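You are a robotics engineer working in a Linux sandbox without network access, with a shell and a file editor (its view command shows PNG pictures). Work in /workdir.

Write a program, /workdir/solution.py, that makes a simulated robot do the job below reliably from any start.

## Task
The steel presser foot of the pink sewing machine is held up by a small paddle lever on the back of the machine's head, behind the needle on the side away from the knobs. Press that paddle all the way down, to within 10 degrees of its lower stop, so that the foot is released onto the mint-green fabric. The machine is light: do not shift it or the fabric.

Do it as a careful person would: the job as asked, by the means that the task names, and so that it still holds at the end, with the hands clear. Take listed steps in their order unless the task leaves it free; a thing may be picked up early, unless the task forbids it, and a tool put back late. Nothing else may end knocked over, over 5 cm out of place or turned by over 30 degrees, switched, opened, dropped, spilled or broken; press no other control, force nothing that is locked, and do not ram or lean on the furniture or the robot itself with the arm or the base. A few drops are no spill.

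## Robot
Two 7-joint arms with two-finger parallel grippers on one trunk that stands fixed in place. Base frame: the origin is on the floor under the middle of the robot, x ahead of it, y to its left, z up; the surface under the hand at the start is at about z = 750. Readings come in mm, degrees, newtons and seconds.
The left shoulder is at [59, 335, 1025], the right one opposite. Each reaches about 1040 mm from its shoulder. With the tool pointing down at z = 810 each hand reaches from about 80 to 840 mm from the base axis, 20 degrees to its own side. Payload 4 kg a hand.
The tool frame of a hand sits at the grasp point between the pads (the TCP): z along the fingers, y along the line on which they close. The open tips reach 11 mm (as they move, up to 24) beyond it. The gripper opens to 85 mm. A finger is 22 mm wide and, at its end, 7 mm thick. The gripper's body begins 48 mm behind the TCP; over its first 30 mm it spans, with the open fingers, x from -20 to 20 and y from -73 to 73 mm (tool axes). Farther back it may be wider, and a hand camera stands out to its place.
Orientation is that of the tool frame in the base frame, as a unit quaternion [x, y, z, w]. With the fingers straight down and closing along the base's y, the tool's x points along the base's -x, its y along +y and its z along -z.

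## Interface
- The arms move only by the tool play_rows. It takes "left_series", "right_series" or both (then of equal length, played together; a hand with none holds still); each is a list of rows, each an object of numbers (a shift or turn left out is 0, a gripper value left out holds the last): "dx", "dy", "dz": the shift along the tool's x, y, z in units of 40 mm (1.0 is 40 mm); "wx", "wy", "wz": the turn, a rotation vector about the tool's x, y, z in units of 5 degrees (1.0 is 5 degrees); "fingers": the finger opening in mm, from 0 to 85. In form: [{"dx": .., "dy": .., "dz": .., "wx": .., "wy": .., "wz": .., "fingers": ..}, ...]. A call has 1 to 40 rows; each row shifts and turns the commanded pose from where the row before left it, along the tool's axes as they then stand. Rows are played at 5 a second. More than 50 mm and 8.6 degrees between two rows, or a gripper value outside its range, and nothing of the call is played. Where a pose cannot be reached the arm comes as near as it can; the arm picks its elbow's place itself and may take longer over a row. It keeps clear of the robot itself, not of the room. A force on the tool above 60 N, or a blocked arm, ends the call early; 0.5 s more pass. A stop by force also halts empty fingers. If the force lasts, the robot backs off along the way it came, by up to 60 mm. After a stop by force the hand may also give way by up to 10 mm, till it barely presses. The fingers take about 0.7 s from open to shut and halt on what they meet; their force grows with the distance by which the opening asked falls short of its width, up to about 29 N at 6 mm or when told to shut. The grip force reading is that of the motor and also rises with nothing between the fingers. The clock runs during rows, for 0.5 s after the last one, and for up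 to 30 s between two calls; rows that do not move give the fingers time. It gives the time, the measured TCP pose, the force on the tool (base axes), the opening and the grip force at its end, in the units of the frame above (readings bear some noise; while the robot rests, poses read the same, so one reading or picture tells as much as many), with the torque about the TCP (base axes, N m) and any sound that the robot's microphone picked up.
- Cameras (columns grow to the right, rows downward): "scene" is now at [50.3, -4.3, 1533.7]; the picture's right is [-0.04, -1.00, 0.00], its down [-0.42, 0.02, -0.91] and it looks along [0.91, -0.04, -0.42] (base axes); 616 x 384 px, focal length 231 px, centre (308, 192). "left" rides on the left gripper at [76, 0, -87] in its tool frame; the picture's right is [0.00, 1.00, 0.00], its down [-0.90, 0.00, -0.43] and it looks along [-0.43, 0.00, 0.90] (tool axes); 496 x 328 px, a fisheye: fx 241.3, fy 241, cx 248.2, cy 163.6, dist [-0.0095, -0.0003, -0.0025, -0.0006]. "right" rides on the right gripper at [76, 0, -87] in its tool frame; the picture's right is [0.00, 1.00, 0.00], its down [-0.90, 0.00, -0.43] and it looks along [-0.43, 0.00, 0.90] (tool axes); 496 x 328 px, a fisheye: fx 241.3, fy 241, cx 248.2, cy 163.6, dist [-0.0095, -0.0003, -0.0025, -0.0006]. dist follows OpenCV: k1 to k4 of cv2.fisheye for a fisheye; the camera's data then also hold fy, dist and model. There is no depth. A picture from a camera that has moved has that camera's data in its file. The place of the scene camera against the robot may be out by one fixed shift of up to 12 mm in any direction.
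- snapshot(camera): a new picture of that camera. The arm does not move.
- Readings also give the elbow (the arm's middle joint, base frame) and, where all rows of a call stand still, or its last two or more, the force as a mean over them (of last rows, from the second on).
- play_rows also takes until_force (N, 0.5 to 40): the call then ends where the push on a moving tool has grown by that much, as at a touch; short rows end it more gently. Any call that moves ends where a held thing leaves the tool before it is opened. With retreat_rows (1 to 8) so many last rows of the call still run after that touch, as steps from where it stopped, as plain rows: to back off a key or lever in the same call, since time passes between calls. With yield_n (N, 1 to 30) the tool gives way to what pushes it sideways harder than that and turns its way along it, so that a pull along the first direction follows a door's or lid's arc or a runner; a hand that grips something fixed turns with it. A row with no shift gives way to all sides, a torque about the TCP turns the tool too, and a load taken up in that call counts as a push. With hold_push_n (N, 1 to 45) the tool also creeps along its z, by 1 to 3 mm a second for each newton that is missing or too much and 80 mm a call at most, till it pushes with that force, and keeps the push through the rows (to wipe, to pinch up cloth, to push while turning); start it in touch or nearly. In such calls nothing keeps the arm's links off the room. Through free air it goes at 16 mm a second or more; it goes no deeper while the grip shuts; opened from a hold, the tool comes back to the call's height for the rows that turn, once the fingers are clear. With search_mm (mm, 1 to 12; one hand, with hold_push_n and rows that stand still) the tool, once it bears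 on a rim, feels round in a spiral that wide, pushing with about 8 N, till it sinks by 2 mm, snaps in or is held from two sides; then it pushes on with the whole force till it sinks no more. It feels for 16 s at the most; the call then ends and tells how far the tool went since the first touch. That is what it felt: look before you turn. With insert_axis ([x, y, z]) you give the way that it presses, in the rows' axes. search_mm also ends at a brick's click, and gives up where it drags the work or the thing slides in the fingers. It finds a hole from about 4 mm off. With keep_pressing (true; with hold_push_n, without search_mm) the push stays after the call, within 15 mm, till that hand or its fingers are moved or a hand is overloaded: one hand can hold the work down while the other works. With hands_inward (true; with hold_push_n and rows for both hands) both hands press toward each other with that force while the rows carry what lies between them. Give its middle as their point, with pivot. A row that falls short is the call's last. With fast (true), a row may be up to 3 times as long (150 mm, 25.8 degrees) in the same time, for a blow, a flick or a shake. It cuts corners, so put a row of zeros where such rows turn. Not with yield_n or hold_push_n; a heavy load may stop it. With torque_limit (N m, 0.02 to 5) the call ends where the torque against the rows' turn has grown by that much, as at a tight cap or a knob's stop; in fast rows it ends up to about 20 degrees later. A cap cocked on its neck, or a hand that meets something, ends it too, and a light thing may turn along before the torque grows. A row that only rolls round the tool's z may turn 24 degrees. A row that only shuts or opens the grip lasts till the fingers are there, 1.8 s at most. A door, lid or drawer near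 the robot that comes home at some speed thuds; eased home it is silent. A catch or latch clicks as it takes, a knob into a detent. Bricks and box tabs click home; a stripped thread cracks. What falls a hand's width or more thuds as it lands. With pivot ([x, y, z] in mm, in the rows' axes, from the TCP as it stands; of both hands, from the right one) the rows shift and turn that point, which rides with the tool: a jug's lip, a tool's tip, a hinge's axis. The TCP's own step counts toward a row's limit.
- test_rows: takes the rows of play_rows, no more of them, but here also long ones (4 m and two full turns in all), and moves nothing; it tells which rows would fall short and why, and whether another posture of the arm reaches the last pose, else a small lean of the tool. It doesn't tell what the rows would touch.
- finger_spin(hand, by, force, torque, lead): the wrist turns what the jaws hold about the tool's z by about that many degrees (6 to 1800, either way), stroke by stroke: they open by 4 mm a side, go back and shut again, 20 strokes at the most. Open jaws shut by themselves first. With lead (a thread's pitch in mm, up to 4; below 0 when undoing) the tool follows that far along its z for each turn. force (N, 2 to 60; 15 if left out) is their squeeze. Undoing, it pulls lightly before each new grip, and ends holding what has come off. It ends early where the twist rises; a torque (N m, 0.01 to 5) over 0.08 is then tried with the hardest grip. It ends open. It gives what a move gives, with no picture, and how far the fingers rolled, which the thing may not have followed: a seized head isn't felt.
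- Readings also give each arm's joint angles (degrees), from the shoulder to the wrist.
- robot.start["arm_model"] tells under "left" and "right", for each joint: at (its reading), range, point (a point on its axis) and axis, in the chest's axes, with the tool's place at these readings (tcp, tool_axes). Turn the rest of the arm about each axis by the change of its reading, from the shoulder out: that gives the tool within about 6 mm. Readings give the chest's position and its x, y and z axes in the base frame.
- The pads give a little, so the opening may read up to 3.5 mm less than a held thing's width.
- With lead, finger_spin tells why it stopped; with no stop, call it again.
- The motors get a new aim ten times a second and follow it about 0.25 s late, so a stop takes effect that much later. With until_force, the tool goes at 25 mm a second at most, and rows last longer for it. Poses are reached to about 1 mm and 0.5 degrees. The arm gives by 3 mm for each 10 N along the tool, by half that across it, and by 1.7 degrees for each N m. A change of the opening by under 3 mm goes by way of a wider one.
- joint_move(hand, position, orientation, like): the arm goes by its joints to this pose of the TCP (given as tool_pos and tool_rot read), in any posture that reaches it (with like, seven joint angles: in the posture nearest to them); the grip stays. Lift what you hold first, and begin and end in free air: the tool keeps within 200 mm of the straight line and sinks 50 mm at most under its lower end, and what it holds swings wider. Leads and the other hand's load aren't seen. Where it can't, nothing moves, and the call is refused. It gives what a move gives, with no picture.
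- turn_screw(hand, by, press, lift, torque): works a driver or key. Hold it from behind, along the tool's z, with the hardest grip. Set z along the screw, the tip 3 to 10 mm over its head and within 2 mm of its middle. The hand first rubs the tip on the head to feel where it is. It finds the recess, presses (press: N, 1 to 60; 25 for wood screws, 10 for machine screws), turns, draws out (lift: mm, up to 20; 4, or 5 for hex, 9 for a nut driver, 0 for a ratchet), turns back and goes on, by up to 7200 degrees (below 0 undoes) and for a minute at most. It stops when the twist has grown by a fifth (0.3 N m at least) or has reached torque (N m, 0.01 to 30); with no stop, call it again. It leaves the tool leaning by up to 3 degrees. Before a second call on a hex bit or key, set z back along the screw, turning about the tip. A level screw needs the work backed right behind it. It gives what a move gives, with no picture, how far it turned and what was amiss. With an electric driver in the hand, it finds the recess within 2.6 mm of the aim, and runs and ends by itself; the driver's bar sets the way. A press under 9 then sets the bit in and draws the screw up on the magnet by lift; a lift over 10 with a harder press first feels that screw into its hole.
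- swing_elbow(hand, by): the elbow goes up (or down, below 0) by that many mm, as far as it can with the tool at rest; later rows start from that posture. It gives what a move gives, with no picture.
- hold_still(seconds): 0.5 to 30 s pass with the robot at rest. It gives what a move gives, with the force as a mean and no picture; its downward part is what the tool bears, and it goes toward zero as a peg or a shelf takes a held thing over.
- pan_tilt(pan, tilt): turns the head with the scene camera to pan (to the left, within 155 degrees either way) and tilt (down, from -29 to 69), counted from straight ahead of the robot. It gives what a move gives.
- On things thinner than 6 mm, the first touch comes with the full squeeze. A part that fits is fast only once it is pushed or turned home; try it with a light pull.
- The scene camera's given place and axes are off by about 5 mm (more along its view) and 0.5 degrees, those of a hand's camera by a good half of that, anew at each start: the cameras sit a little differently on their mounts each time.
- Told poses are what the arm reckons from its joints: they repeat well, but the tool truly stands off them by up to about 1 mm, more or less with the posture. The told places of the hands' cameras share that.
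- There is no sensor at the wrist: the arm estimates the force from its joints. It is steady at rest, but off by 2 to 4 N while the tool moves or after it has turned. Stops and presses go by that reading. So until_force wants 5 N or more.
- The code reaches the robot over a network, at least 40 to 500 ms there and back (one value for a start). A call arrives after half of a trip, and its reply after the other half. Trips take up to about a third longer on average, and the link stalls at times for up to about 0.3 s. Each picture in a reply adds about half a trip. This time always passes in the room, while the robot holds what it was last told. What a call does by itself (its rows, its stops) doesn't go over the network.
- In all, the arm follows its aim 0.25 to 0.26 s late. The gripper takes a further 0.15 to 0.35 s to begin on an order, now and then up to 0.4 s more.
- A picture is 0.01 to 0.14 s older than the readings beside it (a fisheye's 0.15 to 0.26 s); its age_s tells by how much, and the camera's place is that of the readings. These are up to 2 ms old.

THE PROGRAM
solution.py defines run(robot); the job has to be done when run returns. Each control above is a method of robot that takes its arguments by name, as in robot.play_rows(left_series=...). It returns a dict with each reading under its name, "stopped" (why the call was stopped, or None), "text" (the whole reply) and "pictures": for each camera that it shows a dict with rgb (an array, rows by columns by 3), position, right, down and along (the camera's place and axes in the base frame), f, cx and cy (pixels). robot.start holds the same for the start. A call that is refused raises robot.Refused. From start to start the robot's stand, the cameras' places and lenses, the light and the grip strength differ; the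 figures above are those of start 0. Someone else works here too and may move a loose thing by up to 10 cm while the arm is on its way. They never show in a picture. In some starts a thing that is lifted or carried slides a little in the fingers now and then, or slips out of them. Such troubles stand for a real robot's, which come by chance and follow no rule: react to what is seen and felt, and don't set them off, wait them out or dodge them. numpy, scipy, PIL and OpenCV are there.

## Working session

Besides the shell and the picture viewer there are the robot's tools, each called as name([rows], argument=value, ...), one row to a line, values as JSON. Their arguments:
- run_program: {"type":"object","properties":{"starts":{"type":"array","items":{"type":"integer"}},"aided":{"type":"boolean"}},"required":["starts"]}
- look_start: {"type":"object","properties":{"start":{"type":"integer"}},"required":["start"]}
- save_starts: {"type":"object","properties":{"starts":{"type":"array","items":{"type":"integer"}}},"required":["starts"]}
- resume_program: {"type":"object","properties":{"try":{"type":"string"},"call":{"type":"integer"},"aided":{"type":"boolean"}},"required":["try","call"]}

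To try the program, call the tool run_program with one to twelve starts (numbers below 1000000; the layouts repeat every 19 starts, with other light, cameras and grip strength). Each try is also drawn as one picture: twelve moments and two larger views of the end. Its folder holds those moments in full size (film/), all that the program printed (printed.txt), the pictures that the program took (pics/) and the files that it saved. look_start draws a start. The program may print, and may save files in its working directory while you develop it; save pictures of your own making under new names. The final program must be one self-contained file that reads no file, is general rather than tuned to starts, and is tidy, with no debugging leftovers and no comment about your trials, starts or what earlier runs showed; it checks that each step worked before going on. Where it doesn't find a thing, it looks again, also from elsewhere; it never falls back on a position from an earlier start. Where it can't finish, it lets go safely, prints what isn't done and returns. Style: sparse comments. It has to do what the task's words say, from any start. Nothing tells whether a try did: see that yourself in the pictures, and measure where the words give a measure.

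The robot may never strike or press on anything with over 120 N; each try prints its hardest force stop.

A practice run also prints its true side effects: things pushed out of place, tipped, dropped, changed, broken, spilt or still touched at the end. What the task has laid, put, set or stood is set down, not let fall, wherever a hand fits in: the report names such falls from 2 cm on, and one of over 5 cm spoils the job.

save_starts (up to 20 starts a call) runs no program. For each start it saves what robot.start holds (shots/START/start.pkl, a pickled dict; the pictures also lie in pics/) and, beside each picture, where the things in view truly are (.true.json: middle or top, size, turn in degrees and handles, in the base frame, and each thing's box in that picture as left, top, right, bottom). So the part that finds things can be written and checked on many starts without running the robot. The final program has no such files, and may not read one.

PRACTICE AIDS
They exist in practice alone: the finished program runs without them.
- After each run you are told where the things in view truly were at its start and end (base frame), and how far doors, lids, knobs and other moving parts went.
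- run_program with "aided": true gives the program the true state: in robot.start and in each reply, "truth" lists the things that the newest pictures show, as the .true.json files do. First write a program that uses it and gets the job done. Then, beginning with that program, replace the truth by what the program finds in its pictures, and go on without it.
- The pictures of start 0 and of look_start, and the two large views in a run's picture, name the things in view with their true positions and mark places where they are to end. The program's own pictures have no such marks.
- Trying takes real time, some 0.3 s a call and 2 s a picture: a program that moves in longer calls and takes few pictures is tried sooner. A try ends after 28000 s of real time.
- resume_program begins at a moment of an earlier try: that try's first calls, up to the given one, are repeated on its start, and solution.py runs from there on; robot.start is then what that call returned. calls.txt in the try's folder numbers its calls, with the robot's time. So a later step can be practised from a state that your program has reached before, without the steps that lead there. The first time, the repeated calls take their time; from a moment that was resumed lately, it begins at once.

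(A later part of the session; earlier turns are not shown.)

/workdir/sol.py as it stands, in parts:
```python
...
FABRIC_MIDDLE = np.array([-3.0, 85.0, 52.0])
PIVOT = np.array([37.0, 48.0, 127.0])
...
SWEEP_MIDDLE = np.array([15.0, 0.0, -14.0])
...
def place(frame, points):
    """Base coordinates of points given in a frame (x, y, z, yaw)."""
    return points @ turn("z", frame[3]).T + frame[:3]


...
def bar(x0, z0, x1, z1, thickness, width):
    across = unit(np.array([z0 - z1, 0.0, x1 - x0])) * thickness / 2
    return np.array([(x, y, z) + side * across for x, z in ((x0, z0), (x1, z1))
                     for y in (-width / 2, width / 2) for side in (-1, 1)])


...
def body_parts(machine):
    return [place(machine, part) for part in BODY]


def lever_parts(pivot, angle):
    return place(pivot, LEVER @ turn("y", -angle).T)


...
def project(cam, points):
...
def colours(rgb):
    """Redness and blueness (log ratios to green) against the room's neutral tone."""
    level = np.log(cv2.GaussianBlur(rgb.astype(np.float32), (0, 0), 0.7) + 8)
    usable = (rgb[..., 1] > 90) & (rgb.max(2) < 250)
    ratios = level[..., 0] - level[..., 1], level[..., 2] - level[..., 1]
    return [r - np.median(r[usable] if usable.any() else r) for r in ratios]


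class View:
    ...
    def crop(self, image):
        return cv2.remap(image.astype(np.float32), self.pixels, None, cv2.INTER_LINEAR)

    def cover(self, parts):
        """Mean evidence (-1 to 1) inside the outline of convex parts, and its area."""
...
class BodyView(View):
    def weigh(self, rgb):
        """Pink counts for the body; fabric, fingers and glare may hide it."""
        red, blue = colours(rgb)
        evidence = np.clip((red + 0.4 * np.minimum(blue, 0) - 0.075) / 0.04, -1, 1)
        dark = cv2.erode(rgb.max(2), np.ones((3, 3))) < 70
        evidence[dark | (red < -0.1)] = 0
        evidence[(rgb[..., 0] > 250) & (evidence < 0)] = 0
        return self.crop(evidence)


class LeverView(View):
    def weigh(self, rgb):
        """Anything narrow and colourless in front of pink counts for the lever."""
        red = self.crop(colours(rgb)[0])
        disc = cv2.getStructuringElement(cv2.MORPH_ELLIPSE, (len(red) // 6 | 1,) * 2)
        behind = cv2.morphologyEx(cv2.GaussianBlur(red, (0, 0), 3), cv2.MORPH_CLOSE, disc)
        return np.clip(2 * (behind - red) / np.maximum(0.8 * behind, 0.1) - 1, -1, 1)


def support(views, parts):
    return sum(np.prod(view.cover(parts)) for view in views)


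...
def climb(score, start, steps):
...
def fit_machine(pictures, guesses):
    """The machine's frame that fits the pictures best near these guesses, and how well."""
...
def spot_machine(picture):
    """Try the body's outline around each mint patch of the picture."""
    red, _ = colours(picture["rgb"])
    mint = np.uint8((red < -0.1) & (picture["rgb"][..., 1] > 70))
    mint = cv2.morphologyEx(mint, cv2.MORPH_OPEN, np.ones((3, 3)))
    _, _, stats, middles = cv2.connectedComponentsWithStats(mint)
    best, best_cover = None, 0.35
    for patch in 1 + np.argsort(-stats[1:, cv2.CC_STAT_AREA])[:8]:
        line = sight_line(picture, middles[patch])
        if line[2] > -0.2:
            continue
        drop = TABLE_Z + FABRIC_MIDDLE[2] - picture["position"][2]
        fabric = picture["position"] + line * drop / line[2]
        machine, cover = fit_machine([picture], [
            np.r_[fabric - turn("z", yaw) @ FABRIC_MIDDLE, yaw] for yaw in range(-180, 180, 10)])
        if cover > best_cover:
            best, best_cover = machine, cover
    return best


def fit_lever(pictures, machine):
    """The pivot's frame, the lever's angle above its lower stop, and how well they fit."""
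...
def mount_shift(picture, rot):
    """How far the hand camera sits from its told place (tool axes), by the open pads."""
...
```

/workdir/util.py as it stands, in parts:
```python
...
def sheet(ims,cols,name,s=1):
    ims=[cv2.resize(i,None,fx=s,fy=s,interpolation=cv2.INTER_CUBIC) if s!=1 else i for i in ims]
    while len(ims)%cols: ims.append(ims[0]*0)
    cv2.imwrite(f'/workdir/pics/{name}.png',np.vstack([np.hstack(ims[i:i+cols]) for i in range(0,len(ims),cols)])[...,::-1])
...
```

run_program(starts=[2,4,16,17], aided=true)

```text
start 2: the program ran to its end; ended at 71 s after 38 calls; force stops 0; side effects: none; picture: runs/007_start2/film.png
truly, at the start (base frame, mm): handwheel middle [766.0, -193.0, 908.0], turned to 0.0 degrees (shut 0.0, open 360.0); start and stop button middle [721.0, -150.0, 854.0], slid to -0.0 (shut 0.0, open 2.0); lint brush middle [691.0, -266.0, 754.0], turned -82.0 degrees; sewing machine middle [764.0, -71.0, 879.0], turned -90.0 degrees; presser foot middle [775.0, -21.0, 824.0], slid to 4.5 (shut 0.0, open 7.0)
truly, at the end (base frame, mm): presser foot lever middle [809.0, -23.0, 859.0], turned to 1.6 degrees (shut 0.0, open 75.0); needle bar middle [770.0, -21.0, 854.0], slid to 0.2 (shut 0.0, open 15.0); floral fabric piece middle [762.0, 15.0, 800.0], its own corners [[718.0, 54.0, 788.0], [718.0, -26.0, 803.0], [806.0, -26.0, 803.0], [806.0, 54.0, 788.0]], 98% lying open; dotted fabric piece middle [761.0, 14.0, 802.0], its own corners [[717.0, 55.0, 794.0], [717.0, -27.0, 804.0], [805.0, -27.0, 804.0], [804.0, 54.0, 789.0]], 97% lying open; presser foot middle [775.0, -21.0, 820.0], slid to 0.5 (shut 0.0, open 7.0); bobbin cover middle [734.0, -21.0, 802.0], slid to 0.0 (shut 0.0, open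 34.0); sewing machine middle [764.0, -71.0, 879.0], turned -90.0 degrees; pedal cord middle [939.0, 30.0, 753.0]; yellow felt strip middle [883.0, -55.0, 751.0], its own corners [[852.0, 60.0, 751.0], [851.0, -170.0, 751.0], [915.0, -170.0, 751.0], [916.0, 60.0, 751.0]], 100% lying open; bobbin winder spindle middle [772.0, -132.0, 974.0], turned to 0.0 degrees (shut 0.0, open 360.0); start and stop button middle [721.0, -150.0, 854.0], slid to -0.0 (shut 0.0, open 2.0); handwheel middle [766.0, -193.0, 908.0], turned to 0.0 degrees (shut 0.0, open 360.0); pin dish middle [830.0, 280.0, 756.0], turned -90.0 degrees; spool of white thread middle [1090.0, -120.0, 771.0], turned -90.0 degrees; spool of brown thread middle [1155.0, 45.0, 783.0], turned -60.0 degrees; spool of grey thread middle [1155.0, 87.0, 783.0], turned -60.0 degrees
truly, parts that move: handwheel turns from 0 (shut) to 360 (open) degrees: 0 at the start, 0 to 0 on the way, 0 at the end; start and stop button slides from 0 (shut) to 2 (open) mm: -0 at the start, -0 to -0 on the way, -0 at the end; presser foot slides from 0 (shut) to 7 (open) mm: 4.5 at the start, 0.5 to 4.5 on the way, 0.5 at the end; sewing pedal turns from 0 (shut) to 10 (open) degrees: -0 at the start, -0 to -0 on the way, -0 at the end; presser foot lever turns from 0 (shut) to 75 (open) degrees: 54.2 at the start, 1.6 to 54.2 on the way, 1.6 at the end; thread tension knob turns from 0 (shut) to 270 (open) degrees: 135 at the start, 135 to 135 on the way, 135 at the end; needle bar slides from 0 (shut) to 15 (open) mm: 0.1 at the start, 0.1 to 0.2 on the way, 0.2 at the end; bobbin cover slides from 0 (shut) to 34 (open) mm: 0 at the start, 0 to 0 on the way, 0 at the end
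[[54.2], ([-0.5, 0.0, 0.6], [[764.0, -71.0, 879.0]]), [10.7], ([-0.8, 0.3, 1.3], [[764.0, -71.0, 879.0]]), [1.6]]

start 4: the program ran to its end; ended at 90 s after 38 calls; force stops 0; side effects: none; picture: runs/007_start4/film.png
truly, at the start (base frame, mm): speed switch middle [678.0, -101.0, 905.0], slid to 0.0 (shut 0.0, open 10.0); handwheel middle [716.0, -143.0, 908.0], turned to 0.0 degrees (shut 0.0, open 360.0); spindle cap middle [667.0, -49.0, 925.0], turned -90.0 degrees; thread tension knob middle [666.0, 0.0, 924.0], turned to 135.0 degrees (shut 0.0, open 270.0); top thread bobbin middle [675.0, -49.0, 924.0], turned -90.0 degrees; start and stop button middle [671.0, -100.0, 854.0], slid to -0.0 (shut 0.0, open 2.0); lint brush middle [641.0, -216.0, 754.0], turned -82.0 degrees; needle bar middle [720.0, 29.0, 854.0], slid to 0.1 (shut 0.0, open 15.0); bobbin cover middle [685.0, 30.0, 802.0], slid to 0.0 (shut 0.0, open 34.0); dotted fabric piece middle [711.0, 64.0, 802.0], its own corners [[667.0, 104.0, 792.0], [667.0, 23.0, 804.0], [755.0, 23.0, 804.0], [755.0, 104.0, 790.0]], 96% lying open; sewing machine middle [714.0, -21.0, 879.0], turned -90.0 degrees; presser foot middle [725.0, 29.0, 824.0], slid to 4.5 (shut 0.0, open 7.0); pin dish middle [780.0, 330.0, 756.0], turned -90.0 degrees; fabric offcut middle [825.0, -302.0, 750.0], its own corners [[798.0, -280.0, 750.0], [811.0, -329.0, 750.0], [851.0, -325.0, 750.0], [839.0, -276.0, 750.0]], 100% lying open
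truly, at the end (base frame, mm): presser foot lever middle [760.0, 27.0, 860.0], turned to 7.0 degrees (shut 0.0, open 75.0); needle bar middle [720.0, 29.0, 854.0], slid to 0.2 (shut 0.0, open 15.0); presser foot middle [725.0, 29.0, 820.0], slid to 0.6 (shut 0.0, open 7.0); floral fabric piece middle [712.0, 65.0, 800.0], its own corners [[668.0, 104.0, 788.0], [668.0, 24.0, 803.0], [756.0, 24.0, 803.0], [756.0, 104.0, 788.0]], 98% lying open; dotted fabric piece middle [711.0, 64.0, 802.0], its own corners [[667.0, 105.0, 795.0], [667.0, 23.0, 804.0], [755.0, 23.0, 804.0], [754.0, 104.0, 789.0]], 97% lying open; bobbin cover middle [685.0, 30.0, 802.0], slid to 0.0 (shut 0.0, open 34.0); thread tension knob middle [666.0, 0.0, 924.0], turned to 135.0 degrees (shut 0.0, open 270.0); sewing machine middle [714.0, -21.0, 879.0], turned -90.0 degrees; pedal cord middle [889.0, 80.0, 753.0]; yellow felt strip middle [834.0, -5.0, 751.0], its own corners [[802.0, 110.0, 751.0], [801.0, -120.0, 751.0], [865.0, -120.0, 751.0], [866.0, 110.0, 751.0]], 100% lying open; bobbin winder spindle middle [722.0, -82.0, 974.0], turned to 0.0 degrees (shut 0.0, open 360.0); handwheel middle [716.0, -143.0, 908.0], turned to 0.0 degrees (shut 0.0, open 360.0); pin dish middle [780.0, 330.0, 756.0], turned -90.0 degrees; lint brush middle [641.0, -216.0, 754.0], turned -82.0 degrees; spool of white thread middle [1040.0, -70.0, 771.0], turned -90.0 degrees; spool of brown thread middle [1105.0, 95.0, 783.0], turned -60.0 degrees
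truly, parts that move: speed switch slides from 0 (shut) to 10 (open) mm: 0 at the start, 0 to 0 on the way, 0 at the end; handwheel turns from 0 (shut) to 360 (open) degrees: 0 at the start, 0 to 0 on the way, 0 at the end; thread tension knob turns from 0 (shut) to 270 (open) degrees: 135 at the start, 135 to 135 on the way, 135 at the end; start and stop button slides from 0 (shut) to 2 (open) mm: -0 at the start, -0 to -0 on the way, -0 at the end; needle bar slides from 0 (shut) to 15 (open) mm: 0.1 at the start, 0.1 to 0.2 on the way, 0.2 at the end; bobbin cover slides from 0 (shut) to 34 (open) mm: 0 at the start, 0 to 0 on the way, 0 at the end; presser foot slides from 0 (shut) to 7 (open) mm: 4.5 at the start, 0.6 to 4.5 on the way, 0.6 at the end; presser foot lever turns from 0 (shut) to 75 (open) degrees: 54.2 at the start, 7 to 54.2 on the way, 7 at the end
[[54.2], ([0.7, -0.2, 0.6], [[714.0, -21.0, 879.0]]), [12.8], ([2.1, -0.6, 0.7], [[714.0, -21.0, 879.0]]), [7.0]]

start 16: the program ran to its end; ended at 79 s after 38 calls; force stops 0; side effects: none; picture: runs/007_start16/film.png
truly, at the start (base frame, mm): spindle cap middle [617.0, -99.0, 925.0], turned -90.0 degrees; sewing light button middle [635.0, -142.0, 930.0], slid to -0.0 (shut 0.0, open 2.0); top thread bobbin middle [625.0, -99.0, 924.0], turned -90.0 degrees; bobbin winder spindle middle [672.0, -132.0, 974.0], turned to 0.0 degrees (shut 0.0, open 360.0); speed switch middle [628.0, -151.0, 905.0], slid to 0.0 (shut 0.0, open 10.0); thread tension knob middle [616.0, -50.0, 924.0], turned to 135.0 degrees (shut 0.0, open 270.0); handwheel middle [666.0, -193.0, 908.0], turned to 0.0 degrees (shut 0.0, open 360.0); start and stop button middle [621.0, -150.0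, 854.0], slid to -0.0 (shut 0.0, open 2.0); needle bar middle [670.0, -21.0, 854.0], slid to 0.1 (shut 0.0, open 15.0); dotted fabric piece middle [661.0, 14.0, 802.0], its own corners [[617.0, 54.0, 792.0], [617.0, -27.0, 804.0], [705.0, -27.0, 804.0], [705.0, 54.0, 790.0]], 96% lying open; pin dish middle [730.0, 280.0, 756.0], turned -90.0 degrees; sewing machine middle [664.0, -71.0, 879.0], turned -90.0 degrees; bobbin cover middle [634.0, -20.0, 802.0], slid to 0.0 (shut 0.0, open 34.0); presser foot middle [675.0, -21.0, 824.0], slid to 4.5 (shut 0.0, open 7.0); empty bobbin middle [729.0, 390.0, 760.0], turned -90.0 degrees; lint brush middle [591.0, -266.0, 754.0], turned -82.0 degrees
truly, at the end (base frame, mm): presser foot lever middle [710.0, -23.0, 860.0], turned to 6.0 degrees (shut 0.0, open 75.0); needle bar middle [670.0, -21.0, 854.0], slid to 0.2 (shut 0.0, open 15.0); presser foot middle [675.0, -21.0, 820.0], slid to 0.5 (shut 0.0, open 7.0); floral fabric piece middle [662.0, 15.0, 800.0], its own corners [[618.0, 54.0, 788.0], [618.0, -26.0, 803.0], [706.0, -26.0, 803.0], [706.0, 55.0, 788.0]], 98% lying open; dotted fabric piece middle [661.0, 15.0, 802.0], its own corners [[617.0, 55.0, 795.0], [617.0, -27.0, 804.0], [705.0, -27.0, 804.0], [704.0, 54.0, 789.0]], 97% lying open; bobbin cover middle [634.0, -20.0, 802.0], slid to 0.0 (shut 0.0, open 34.0); thread tension knob middle [616.0, -50.0, 924.0], turned to 135.0 degrees (shut 0.0, open 270.0); sewing machine middle [664.0, -71.0, 879.0], turned -90.0 degrees; pedal cord middle [839.0, 30.0, 753.0]; yellow felt strip middle [784.0, -55.0, 751.0], its own corners [[752.0, 60.0, 751.0], [752.0, -170.0, 751.0], [816.0, -170.0, 751.0], [816.0, 60.0, 751.0]], 100% lying open; top thread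 bobbin middle [625.0, -99.0, 924.0], turned -90.0 degrees; spindle cap middle [617.0, -99.0, 925.0], turned -90.0 degrees; bobbin winder spindle middle [672.0, -132.0, 974.0], turned to 0.0 degrees (shut 0.0, open 360.0); start and stop button middle [621.0, -150.0, 854.0], slid to -0.0 (shut 0.0, open 2.0); handwheel middle [666.0, -193.0, 908.0], turned to 0.0 degrees (shut 0.0, open 360.0); pin dish middle [730.0, 280.0, 756.0], turned -90.0 degrees
truly, parts that move: sewing light button slides from 0 (shut) to 2 (open) mm: -0 at the start, -0 to -0 on the way, -0 at the end; bobbin winder spindle turns from 0 (shut) to 360 (open) degrees: 0 at the start, 0 to 0 on the way, 0 at the end; speed switch slides from 0 (shut) to 10 (open) mm: 0 at the start, 0 to 0 on the way, 0 at the end; thread tension knob turns from 0 (shut) to 270 (open) degrees: 135 at the start, 135 to 135 on the way, 135 at the end; handwheel turns from 0 (shut) to 360 (open) degrees: 0 at the start, 0 to 0 on the way, 0 at the end; start and stop button slides from 0 (shut) to 2 (open) mm: -0 at the start, -0 to -0 on the way, -0 at the end; needle bar slides from 0 (shut) to 15 (open) mm: 0.1 at the start, 0.1 to 0.2 on the way, 0.2 at the end; bobbin cover slides from 0 (shut) to 34 (open) mm: 0 at the start, 0 to 0 on the way, 0 at the end
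[[54.2], ([0.3, 0.4, 0.3], [[664.0, -71.0, 879.0]]), [12.7], ([1.8, -0.1, 0.7], [[664.0, -71.0, 879.0]]), [6.0]]

start 17: the program ran to its end; ended at 74 s after 38 calls; force stops 0; side effects: none; picture: runs/007_start17/film.png
truly, at the start (base frame, mm): spindle cap middle [717.0, -99.0, 925.0], turned -90.0 degrees; top thread bobbin middle [725.0, -99.0, 924.0], turned -90.0 degrees; thread tension knob middle [716.0, -50.0, 924.0], turned to 135.0 degrees (shut 0.0, open 270.0); bobbin winder spindle middle [772.0, -132.0, 974.0], turned to 0.0 degrees (shut 0.0, open 360.0); start and stop button middle [721.0, -150.0, 854.0], slid to -0.0 (shut 0.0, open 2.0); handwheel middle [766.0, -193.0, 908.0], turned to 0.0 degrees (shut 0.0, open 360.0); sewing machine middle [764.0, -71.0, 879.0], turned -90.0 degrees; bobbin cover middle [734.0, -20.0, 802.0], slid to 0.0 (shut 0.0, open 34.0)
truly, at the end (base frame, mm): presser foot lever middle [809.0, -23.0, 859.0], turned to 1.3 degrees (shut 0.0, open 75.0); needle bar middle [770.0, -21.0, 854.0], slid to 0.2 (shut 0.0, open 15.0); presser foot middle [775.0, -21.0, 820.0], slid to 0.5 (shut 0.0, open 7.0); floral fabric piece middle [762.0, 15.0, 800.0], its own corners [[718.0, 54.0, 788.0], [718.0, -26.0, 803.0], [806.0, -26.0, 803.0], [806.0, 54.0, 788.0]], 98% lying open; dotted fabric piece middle [761.0, 14.0, 802.0], its own corners [[717.0, 55.0, 795.0], [717.0, -27.0, 804.0], [805.0, -27.0, 804.0], [804.0, 54.0, 790.0]], 97% lying open; bobbin cover middle [734.0, -21.0, 802.0], slid to 0.0 (shut 0.0, open 34.0); thread tension knob middle [716.0, -50.0, 924.0], turned to 135.0 degrees (shut 0.0, open 270.0); sewing machine middle [764.0, -71.0, 879.0], turned -90.0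 degrees; pedal cord middle [939.0, 30.0, 753.0]; yellow felt strip middle [883.0, -55.0, 751.0], its own corners [[852.0, 60.0, 751.0], [851.0, -170.0, 751.0], [915.0, -170.0, 751.0], [916.0, 60.0, 751.0]], 100% lying open; top thread bobbin middle [725.0, -99.0, 924.0], turned -90.0 degrees; spindle cap middle [717.0, -99.0, 925.0], turned -90.0 degrees; bobbin winder spindle middle [772.0, -132.0, 974.0], turned to 0.0 degrees (shut 0.0, open 360.0); start and stop button middle [721.0, -150.0, 854.0], slid to -0.0 (shut 0.0, open 2.0); handwheel middle [766.0, -193.0, 908.0], turned to 0.0 degrees (shut 0.0, open 360.0); pin dish middle [830.0, 280.0, 756.0], turned -90.0 degrees
truly, parts that move: thread tension knob turns from 0 (shut) to 270 (open) degrees: 135 at the start, 135 to 135 on the way, 135 at the end; bobbin winder spindle turns from 0 (shut) to 360 (open) degrees: 0 at the start, 0 to 0 on the way, 0 at the end; start and stop button slides from 0 (shut) to 2 (open) mm: -0 at the start, -0 to -0 on the way, -0 at the end; handwheel turns from 0 (shut) to 360 (open) degrees: 0 at the start, 0 to 0 on the way, 0 at the end; bobbin cover slides from 0 (shut) to 34 (open) mm: 0 at the start, 0 to 0 on the way, 0 at the end; presser foot slides from 0 (shut) to 7 (open) mm: 4.5 at the start, 0.5 to 4.5 on the way, 0.5 at the end; presser foot lever turns from 0 (shut) to 75 (open) degrees: 54.2 at the start, 1.3 to 54.2 on the way, 1.3 at the end; needle bar slides from 0 (shut) to 15 (open) mm: 0.1 at the start, 0.1 to 0.2 on the way, 0.2 at the end
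[[54.2], ([-0.4, -0.2, 0.5], [[764.0, -71.0, 879.0]]), [11.5], ([-1.0, 0.1, 0.9], [[764.0, -71.0, 879.0]]), [1.3]]
```

```bash
cd /workdir; cat > t2.py <<'E'
from sol import *
import pickle,json,glob
from util import sheet
def truthC(s):
    T={x['name']:x for x in json.load(open(f'shots/{s}/pics/000_scene.true.json'))['things']}
    return np.array(T['handwheel']['centre'])-[2,-122,158] if 'handwheel' in T else np.array(T['sewing machine']['centre'])-[0,0,129]
def draw(v,pic,parts):
    a=np.uint8(v.crop(pic['rgb'])); b=cv2.cvtColor(np.uint8(v.evidence*127+128),cv2.COLOR_GRAY2RGB)
    for P in parts: cv2.polylines(b,[cv2.convexHull(np.int32(project(v.cam,P)*16))],True,(255,0,0),1,16,4)
    return [a,b]
if __name__=='__main__':
  ims=[]
  for s in (0,2,4,6,9,11,17,18):
    pic=pickle.load(open(f'shots/{s}/start.pkl','rb'))['pictures']['scene']; C=truthC(s)
    ims+=draw(BodyView(pic,C+[0,0,100],200,200),pic,body_parts(np.r_[C,0]))
  for f in sorted(glob.glob('runs/007*/rec.pkl')):
    r=pickle.load(open(f,'rb'))
    for pic in (r['over']['pic'],r['sets'][0][0]['pic']): ims+=draw(BodyView(pic,r['m'][:3]+[0,0,100],200,200),pic,body_parts(r['m']))
  sheet(ims,8,'o')
E
python3 t2.py
```

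```text
(no output)
```

View /workdir/pics/o.png

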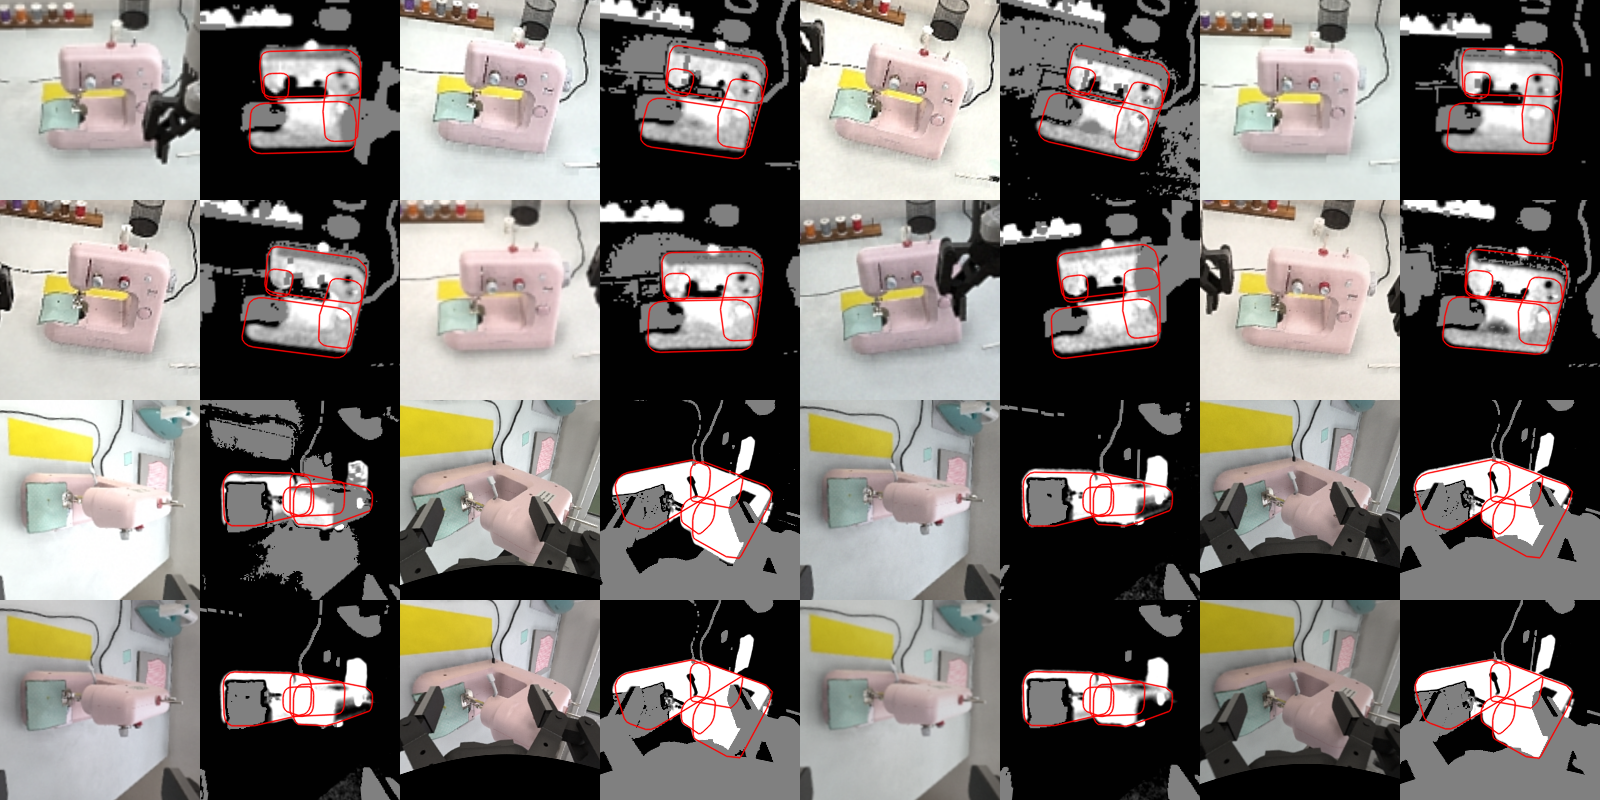

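```bash
cd /workdir; python3 - <<'E'
s=open('sol.py').read()
a=s.index('        red, blue = colours(rgb)\n        evidence'); b=s.index('class LeverView')
s=s[:a]+'''        red, blue = map(self.crop, colours(rgb))
        bright = self.crop(rgb[..., 0])
        hidden = (self.crop(cv2.erode(rgb.max(2), np.ones((3, 3)))) < 70) | (red < -0.09)
        table = np.percentile(red[~hidden], 20) if not hidden.all() else 0
        limit = table + np.interp(bright, (170, 245), (0.11, 0.05))
        evidence = np.clip((red + 0.4 * np.minimum(blue + 0.03, 0) - limit) / 0.04, -1, 1)
        return np.where(hidden | ((bright > 252) & (evidence < 0)), 0, evidence)


'''+s[b:]
s=s.replace("        if cover > best_cover:\n","        if cover > best_cover and np.linalg.norm(place(machine, FABRIC_MIDDLE) - fabric) < 40:\n")
open('sol.py','w').write(s)
E
cat > t1.py <<'E'
from t2 import *
import sol,time
np.set_printoptions(suppress=True,precision=1)
log=[]; fm=sol.fit_machine
def f(*a):
    r=fm(*a); log.append(r); return r
sol.fit_machine=f
for s in range(39):
    d=pickle.load(open(f'shots/{s}/start.pkl','rb')); C=truthC(s); log.clear()
    m=spot_machine(d['pictures']['scene'])
    print(s,None if m is None else m-np.r_[C,0],[round(c,2) for x,c in log if x is m],sorted([round(c,2) for x,c in log if np.linalg.norm(x[:3]-C)>60])[-1:])
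E
python3 t1.py
cat > t3.py <<'E'
from t2 import *
import time
np.set_printoptions(suppress=True,precision=1)
def load(f):
    r=pickle.load(open(f,'rb'))
    A=[r['first'],r['over']]+sum(r['sets'],[])
    sh=[mount_shift(a['pic'],a['rot']) for a in A[:5]]; r['sh']=sh
    s=np.median([x for x in sh if x is not None],0)
    for a in A+[r['hover12'],r['hover3']]: a['pic']=dict(a['pic'],position=a['pic']['position']+a['rot']@s)
    return r
if __name__=='__main__':
  ims=[]
  for f in sorted(glob.glob('runs/007*/rec.pkl')):
    r=load(f); print(f,*r['sh'])
    m=spot_machine(r['scene']); o=spot_machine(r['over']['pic']); print(' scene',m-r['m'],' over',None if o is None else o-r['m'])
    m,c=fit_machine([r['scene'],r['over']['pic']],[m]); print(' both',m-r['m'],round(c,2))
    for S in r['sets']:
        P=[s['pic'] for s in S]; t=time.time()
        m2,c=fit_machine(P,[m]); pv,an,c2=fit_lever(P,m2)
        print('  close',m2-r['m'],round(c,2),'lever',pv[:3]-place(r['m'],PIVOT),round(an,1),[s['lever']['now'] for s in S if s['lever']][:1],round(c2,2),round(time.time()-t,1))
        if S is not r['sets'][1]:
          for p in P[::2]: ims+=[cv2.resize(i,(240,240),interpolation=cv2.INTER_AREA) for i in draw(LeverView(p,place(m2,PIVOT+SWEEP_MIDDLE),45.,360),p,lever_parts(pv,an))]
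  sheet(ims,8,'o')
E
python3 t3.py
```

```text
0 [16.6 -2.9  1.8  0.2] [0.64] [0.38]
1 [11.5 -5.8  2.3 -0.5] [0.69] [0.67]
2 [21.8  1.1  0.9 -0.9] [0.68] [0.0]
3 [12.3  8.3 -1.6  0.6] [0.51] [0.85]
4 [ 9.4  2.3 -0.6 -2. ] [0.61] [0.0]
5 [11.2  3.9 -0.8 -0.7] [0.66] [0.03]
6 [4.8 6.9 0.5 0.3] [0.69] [0.0]
7 [14.9  1.3  0.3 -0. ] [0.7] [0.8]
8 [21.3 -1.6  2.4 -0.3] [0.67] [0.71]
9 [19.5 -8.3  0.1 -0.2] [0.69] [0.0]
10 [13.4 12.2  2.6 -0.6] [0.71] [-0.29]
11 [ 8.7  0.4  2.6 -0.3] [0.73] [0.8]
12 [17.9  0.6  1.9 -1.3] [0.73] [0.74]
13 [ 6.9 -1.6  0.7 -0.8] [0.69] [0.1]
14 [11.  -0.8 -0.2 -0.7] [0.56] [0.78]
15 [13.   4.5 -3.3 -0.2] [0.53] [0.83]
16 [10.8  0.2  0.9 -0.3] [0.7] [0.34]
17 [15.4 -4.7  1.7 -0.4] [0.53] [0.57]
18 [ 5.8 -4.6  1.4 -0.7] [0.65] [0.0]
19 [12.7  5.6 -2.4 -0.5] [0.69] [0.85]
20 [13.7  2.  -2.  -0.7] [0.63] [0.53]
21 [13.1  7.9  1.3 -1. ] [0.69] [0.01]
22 [15.8 -3.   0.6 -0.5] [0.7] [-0.32]
23 [11.2 -1.2  1.  -0.5] [0.65] [0.0]
24 [ 0.3 -0.9 -0.7 -0.4] [0.64] [0.79]
25 [22.7 -0.4  3.5  0.7] [0.71] [0.74]
26 [ 1.2  2.7  0.3 -2.1] [0.68] [0.6]
27 [ 1.  -0.6 -1.2 -0.9] [0.6] [0.48]
28 [30.6  6.5  1.8 -0.3] [0.6] [0.78]
29 [17.3  3.9  3.3  0.8] [0.63] [0.68]
30 [20.2  1.2  0.4  0.5] [0.63] [0.71]
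31 [ 7.6  5.9  0.2 -0.7] [0.64] [0.31]
32 [15.2 -4.6  1.7 -0. ] [0.66] [0.7]
33 [ 6.2 -0.5  0.4 -0.6] [0.68] [0.49]
34 [16.3  2.2  0.5 -2.2] [0.58] [0.0]
35 [15.3  2.8  2.6 -0.5] [0.73] [0.67]
36 [12.4  1.9  2.7 -0. ] [0.73] [0.0]
37 [12.6  9.2  3.8  0.9] [0.58] [0.43]
38 [10.3 -4.6  0.2 -0.8] [0.71] [0.0]
runs/007_start16/rec.pkl [2.2 2.  2.9] [2.6 1.9 3.2] [2.7 1.7 3.4] [2.6 1.7 3.1] [2.7 2.2 3.4]
 scene [10.8 -1.1  1.  -0.2]  over [-1.2 -1.1 -0.9 -0.4]
 both [2.8 1.7 7.7 0.4] 0.37
  close [-0.5 -0.1  1.6 -0.6] 0.5 lever [0.8 1.3 1.8] 53.6 [54.2] 0.74 0.6
  close [-0.3 -0.2  1.6 -0.5] 0.5 lever [0.8 1.7 1.9] 13.7 [12.7] 0.72 0.6
  close [-0.4 -0.4  1.3 -0.5] 0.5 lever [0.6 1.2 1.8] 7.0 [6.0] 0.74 0.6
runs/007_start17/rec.pkl [ 0.8 -0.5 -2.3] [ 0.7 -0.1 -2.6] [ 0.6 -0.7 -2.6] [ 1.  -0.2 -2.2] [ 1.  -0.6 -2.2]
 scene [17.6 -5.3  0.7  0. ]  over [ 4.9  0.6 -1.6 -0.4]
 both [ 6.9 -4.9  6.9 -0.3] 0.41
  close [ 2.5 -1.3 -1.6 -0.3] 0.48 lever [ 2.2  0.4 -0.8] 55.7 [54.2] 0.77 0.6
  close [ 2.7 -1.2 -1.6 -0.2] 0.48 lever [ 2.5  0.3 -0.6] 12.6 [11.5] 0.75 0.6
  close [ 2.4 -1.2 -1.4 -0.2] 0.48 lever [2.7 0.9 0.2] 2.7 [1.3] 0.75 0.6
runs/007_start2/rec.pkl [ 1.5  1.7 -0.7] [ 1.6  1.9 -0.7] [ 1.9  1.7 -0.4] [ 1.2  2.2 -0.8] [ 1.6  2.3 -0.5]
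 scene [19.2 -0.1  0.8 -0.2]  over [ 1.4 -0.3 -2.8 -0.5]
 both [ 5.1  1.9 10.7 -0.8] 0.39
  close [ 0.5 -1.2 -0.2 -0.3] 0.49 lever [1.4 1.1 1.3] 53.8 [54.2] 0.81 0.6
  close [ 0.5 -0.8  0.4 -0.3] 0.49 lever [0.9 0.4 1. ] 11.5 [10.7] 0.78 0.6
  close [ 0.8 -0.5  0.9 -0.3] 0.49 lever [1.2 0.1 0.7] 2.2 [1.6] 0.69 0.6
runs/007_start4/rec.pkl [-0.5 -1.7  0.8] [-0.5 -2.   1. ] [-0.8 -2.   0.6] [-0.8 -1.2  0.8] [-0.5 -1.6  0.8]
 scene [16.3  2.5  1.6 -1.2]  over None
 both [ 8.1  4.   6.7 -1.1] 0.16
  close [ 0.5 -1.9 -1.4 -0.3] 0.48 lever [1.6 0.3 0.1] 53.8 [54.2] 0.79 0.6
  close [ 0.4 -1.9 -0.5 -0.5] 0.47 lever [1.7 0.4 0.2] 13.5 [12.8] 0.75 0.6
  close [ 0.6 -2.1 -1.3 -0.5] 0.48 lever [2.5 1.5 0.6] 6.9 [7.0] 0.81 0.6
```

View /workdir/pics/o.png

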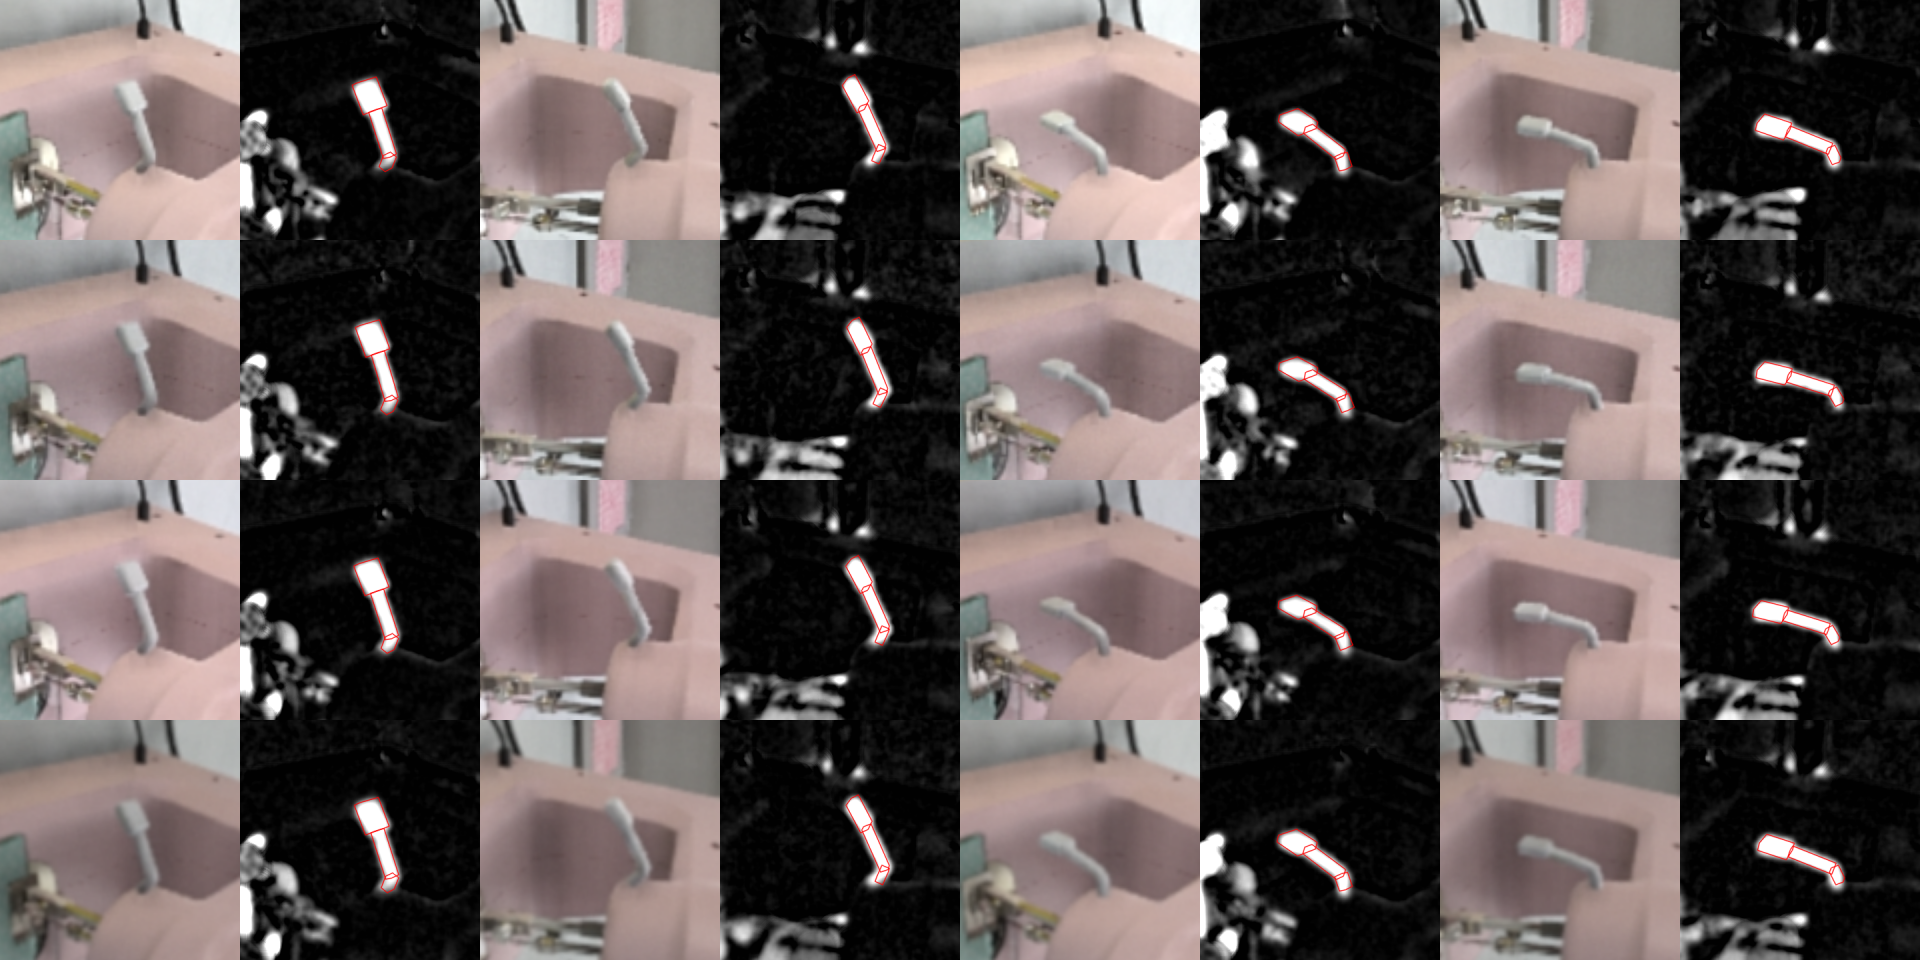

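```bash
cd /workdir; cat > t4.py <<'E'
from t3 import *
import sol
D=[]
for f in sorted(glob.glob('runs/007*/rec.pkl')):
    r=load(f); sets=[]
    for S in r['sets']:
        sets.append(([LeverView(s['pic'],place(r['m'],PIVOT+SWEEP_MIDDLE),45.,360) for s in S],[s['lever']['now'] for s in S if s['lever']][0]))
    D.append((np.r_[place(r['m'],PIVOT),0],sets,r))
def bars(x): return [(x[0],x[1],x[2],x[3],x[8],x[9]),(x[2],x[3],x[4],x[5],x[8],x[9]),(x[4],x[5],x[6],x[7],x[10],x[11])]
def f(x):
    sol.LEVER=np.array([bar(*b) for b in bars(x)])
    return sum(support(V,lever_parts(p+np.r_[x[12+3*i:15+3*i],0],a)) for i,(p,sets,_) in enumerate(D) for V,a in sets)
x=np.r_[0,0,4.5,-3,8,-20,9.5,-31,3,4,3,10,.8,1.3,1.8,2.4,.4,-.6,1.2,.6,1,1.8,.6,.2]; best=f(x); print(best)
rng=np.random.default_rng(0)
for it in range(6000):
    y=x+rng.normal(size=len(x))*0.25*(rng.random(len(x))<0.15); s=f(y)
    if s>best: x,best=y,s
print(best,x[:12],x[12:].reshape(-1,3)); f(x)
ims=[]
for p,sets,r in D:
    out=[]
    for S,(V,a) in zip(r['sets'],sets):
        pv,an,c=fit_lever([s['pic'] for s in S],r['m']); print(pv-p,round(an-a,1),round(c,2),end=' | '); out.append((pv,an))
    print()
    for k,(pv,an) in zip(('hover12','hover3'),out):
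        v=LeverView(r[k]['pic'],place(pv,SWEEP_MIDDLE),45.,360)
        d=climb(lambda d:support([v],lever_parts(pv+[d[0],0,d[1],0],an)[-1:]),(0,0),(1,1))
        print('   ',k,v.cover(lever_parts(pv,an)[-1:]),d)
        ims+=[cv2.resize(i,(200,200),interpolation=cv2.INTER_AREA) for i in draw(v,r[k]['pic'],lever_parts(pv,an))]
sheet(ims,8,'o')
E
time python3 t4.py
```

```text
94795.27890956402
100880.73564052582 [ -2.   -0.2   4.7  -2.4   8.4 -19.5   9.1 -30.6   4.2   3.2   4.6   8.6] [[ 1.1  1.6  1.5]
 [ 2.7  0.4 -0.7]
 [ 1.3  0.6  0.7]
 [ 2.   0.5 -0.2]]
[0.8 1.1 1.1 0. ] 0.6 0.7 | [1.  1.5 1.5 0. ] 0.2 0.68 | [0.5 1.  1.4 0. ] 0.7 0.68 | 
    hover12 (0.8237347474203266, 1997) [0.6 1. ]
    hover3 (0.7351519909450857, 1721) [0.6 1.1]
[ 2.7  0.5 -0.8  0. ] 0.7 0.72 | [ 3.   1.  -0.5  0. ] 0.0 0.68 | [ 3.   1.1 -0.2  0. ] 0.6 0.68 | 
    hover12 (0.8377070363815189, 1879) [-0.2  0.7]
    hover3 (0.7572410013392674, 1668) [0.1 1.8]
[1.6 0.8 0.9 0. ] -0.4 0.75 | [1.1 0.2 0.4 0. ] 0.1 0.73 | [1.2 0.  0.4 0. ] -0.0 0.62 | 
    hover12 (0.7972583311789828, 1874) [-0.1  1.1]
    hover3 (0.7473661774139609, 1668) [-0.   1.6]
[ 1.8  0.  -0.4  0. ] -0.1 0.75 | [2.3 0.7 0.  0. ] -0.5 0.71 | [ 2.4  0.9 -0.1  0. ] -0.3 0.75 | 
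    hover12 (0.8778445010522324, 1938) [0.  0.8]
    hover3 (0.7811340747578825, 1698) [0.5 1.3]
real	0m37.601s
user	0m37.277s
sys	0m0.491s
```

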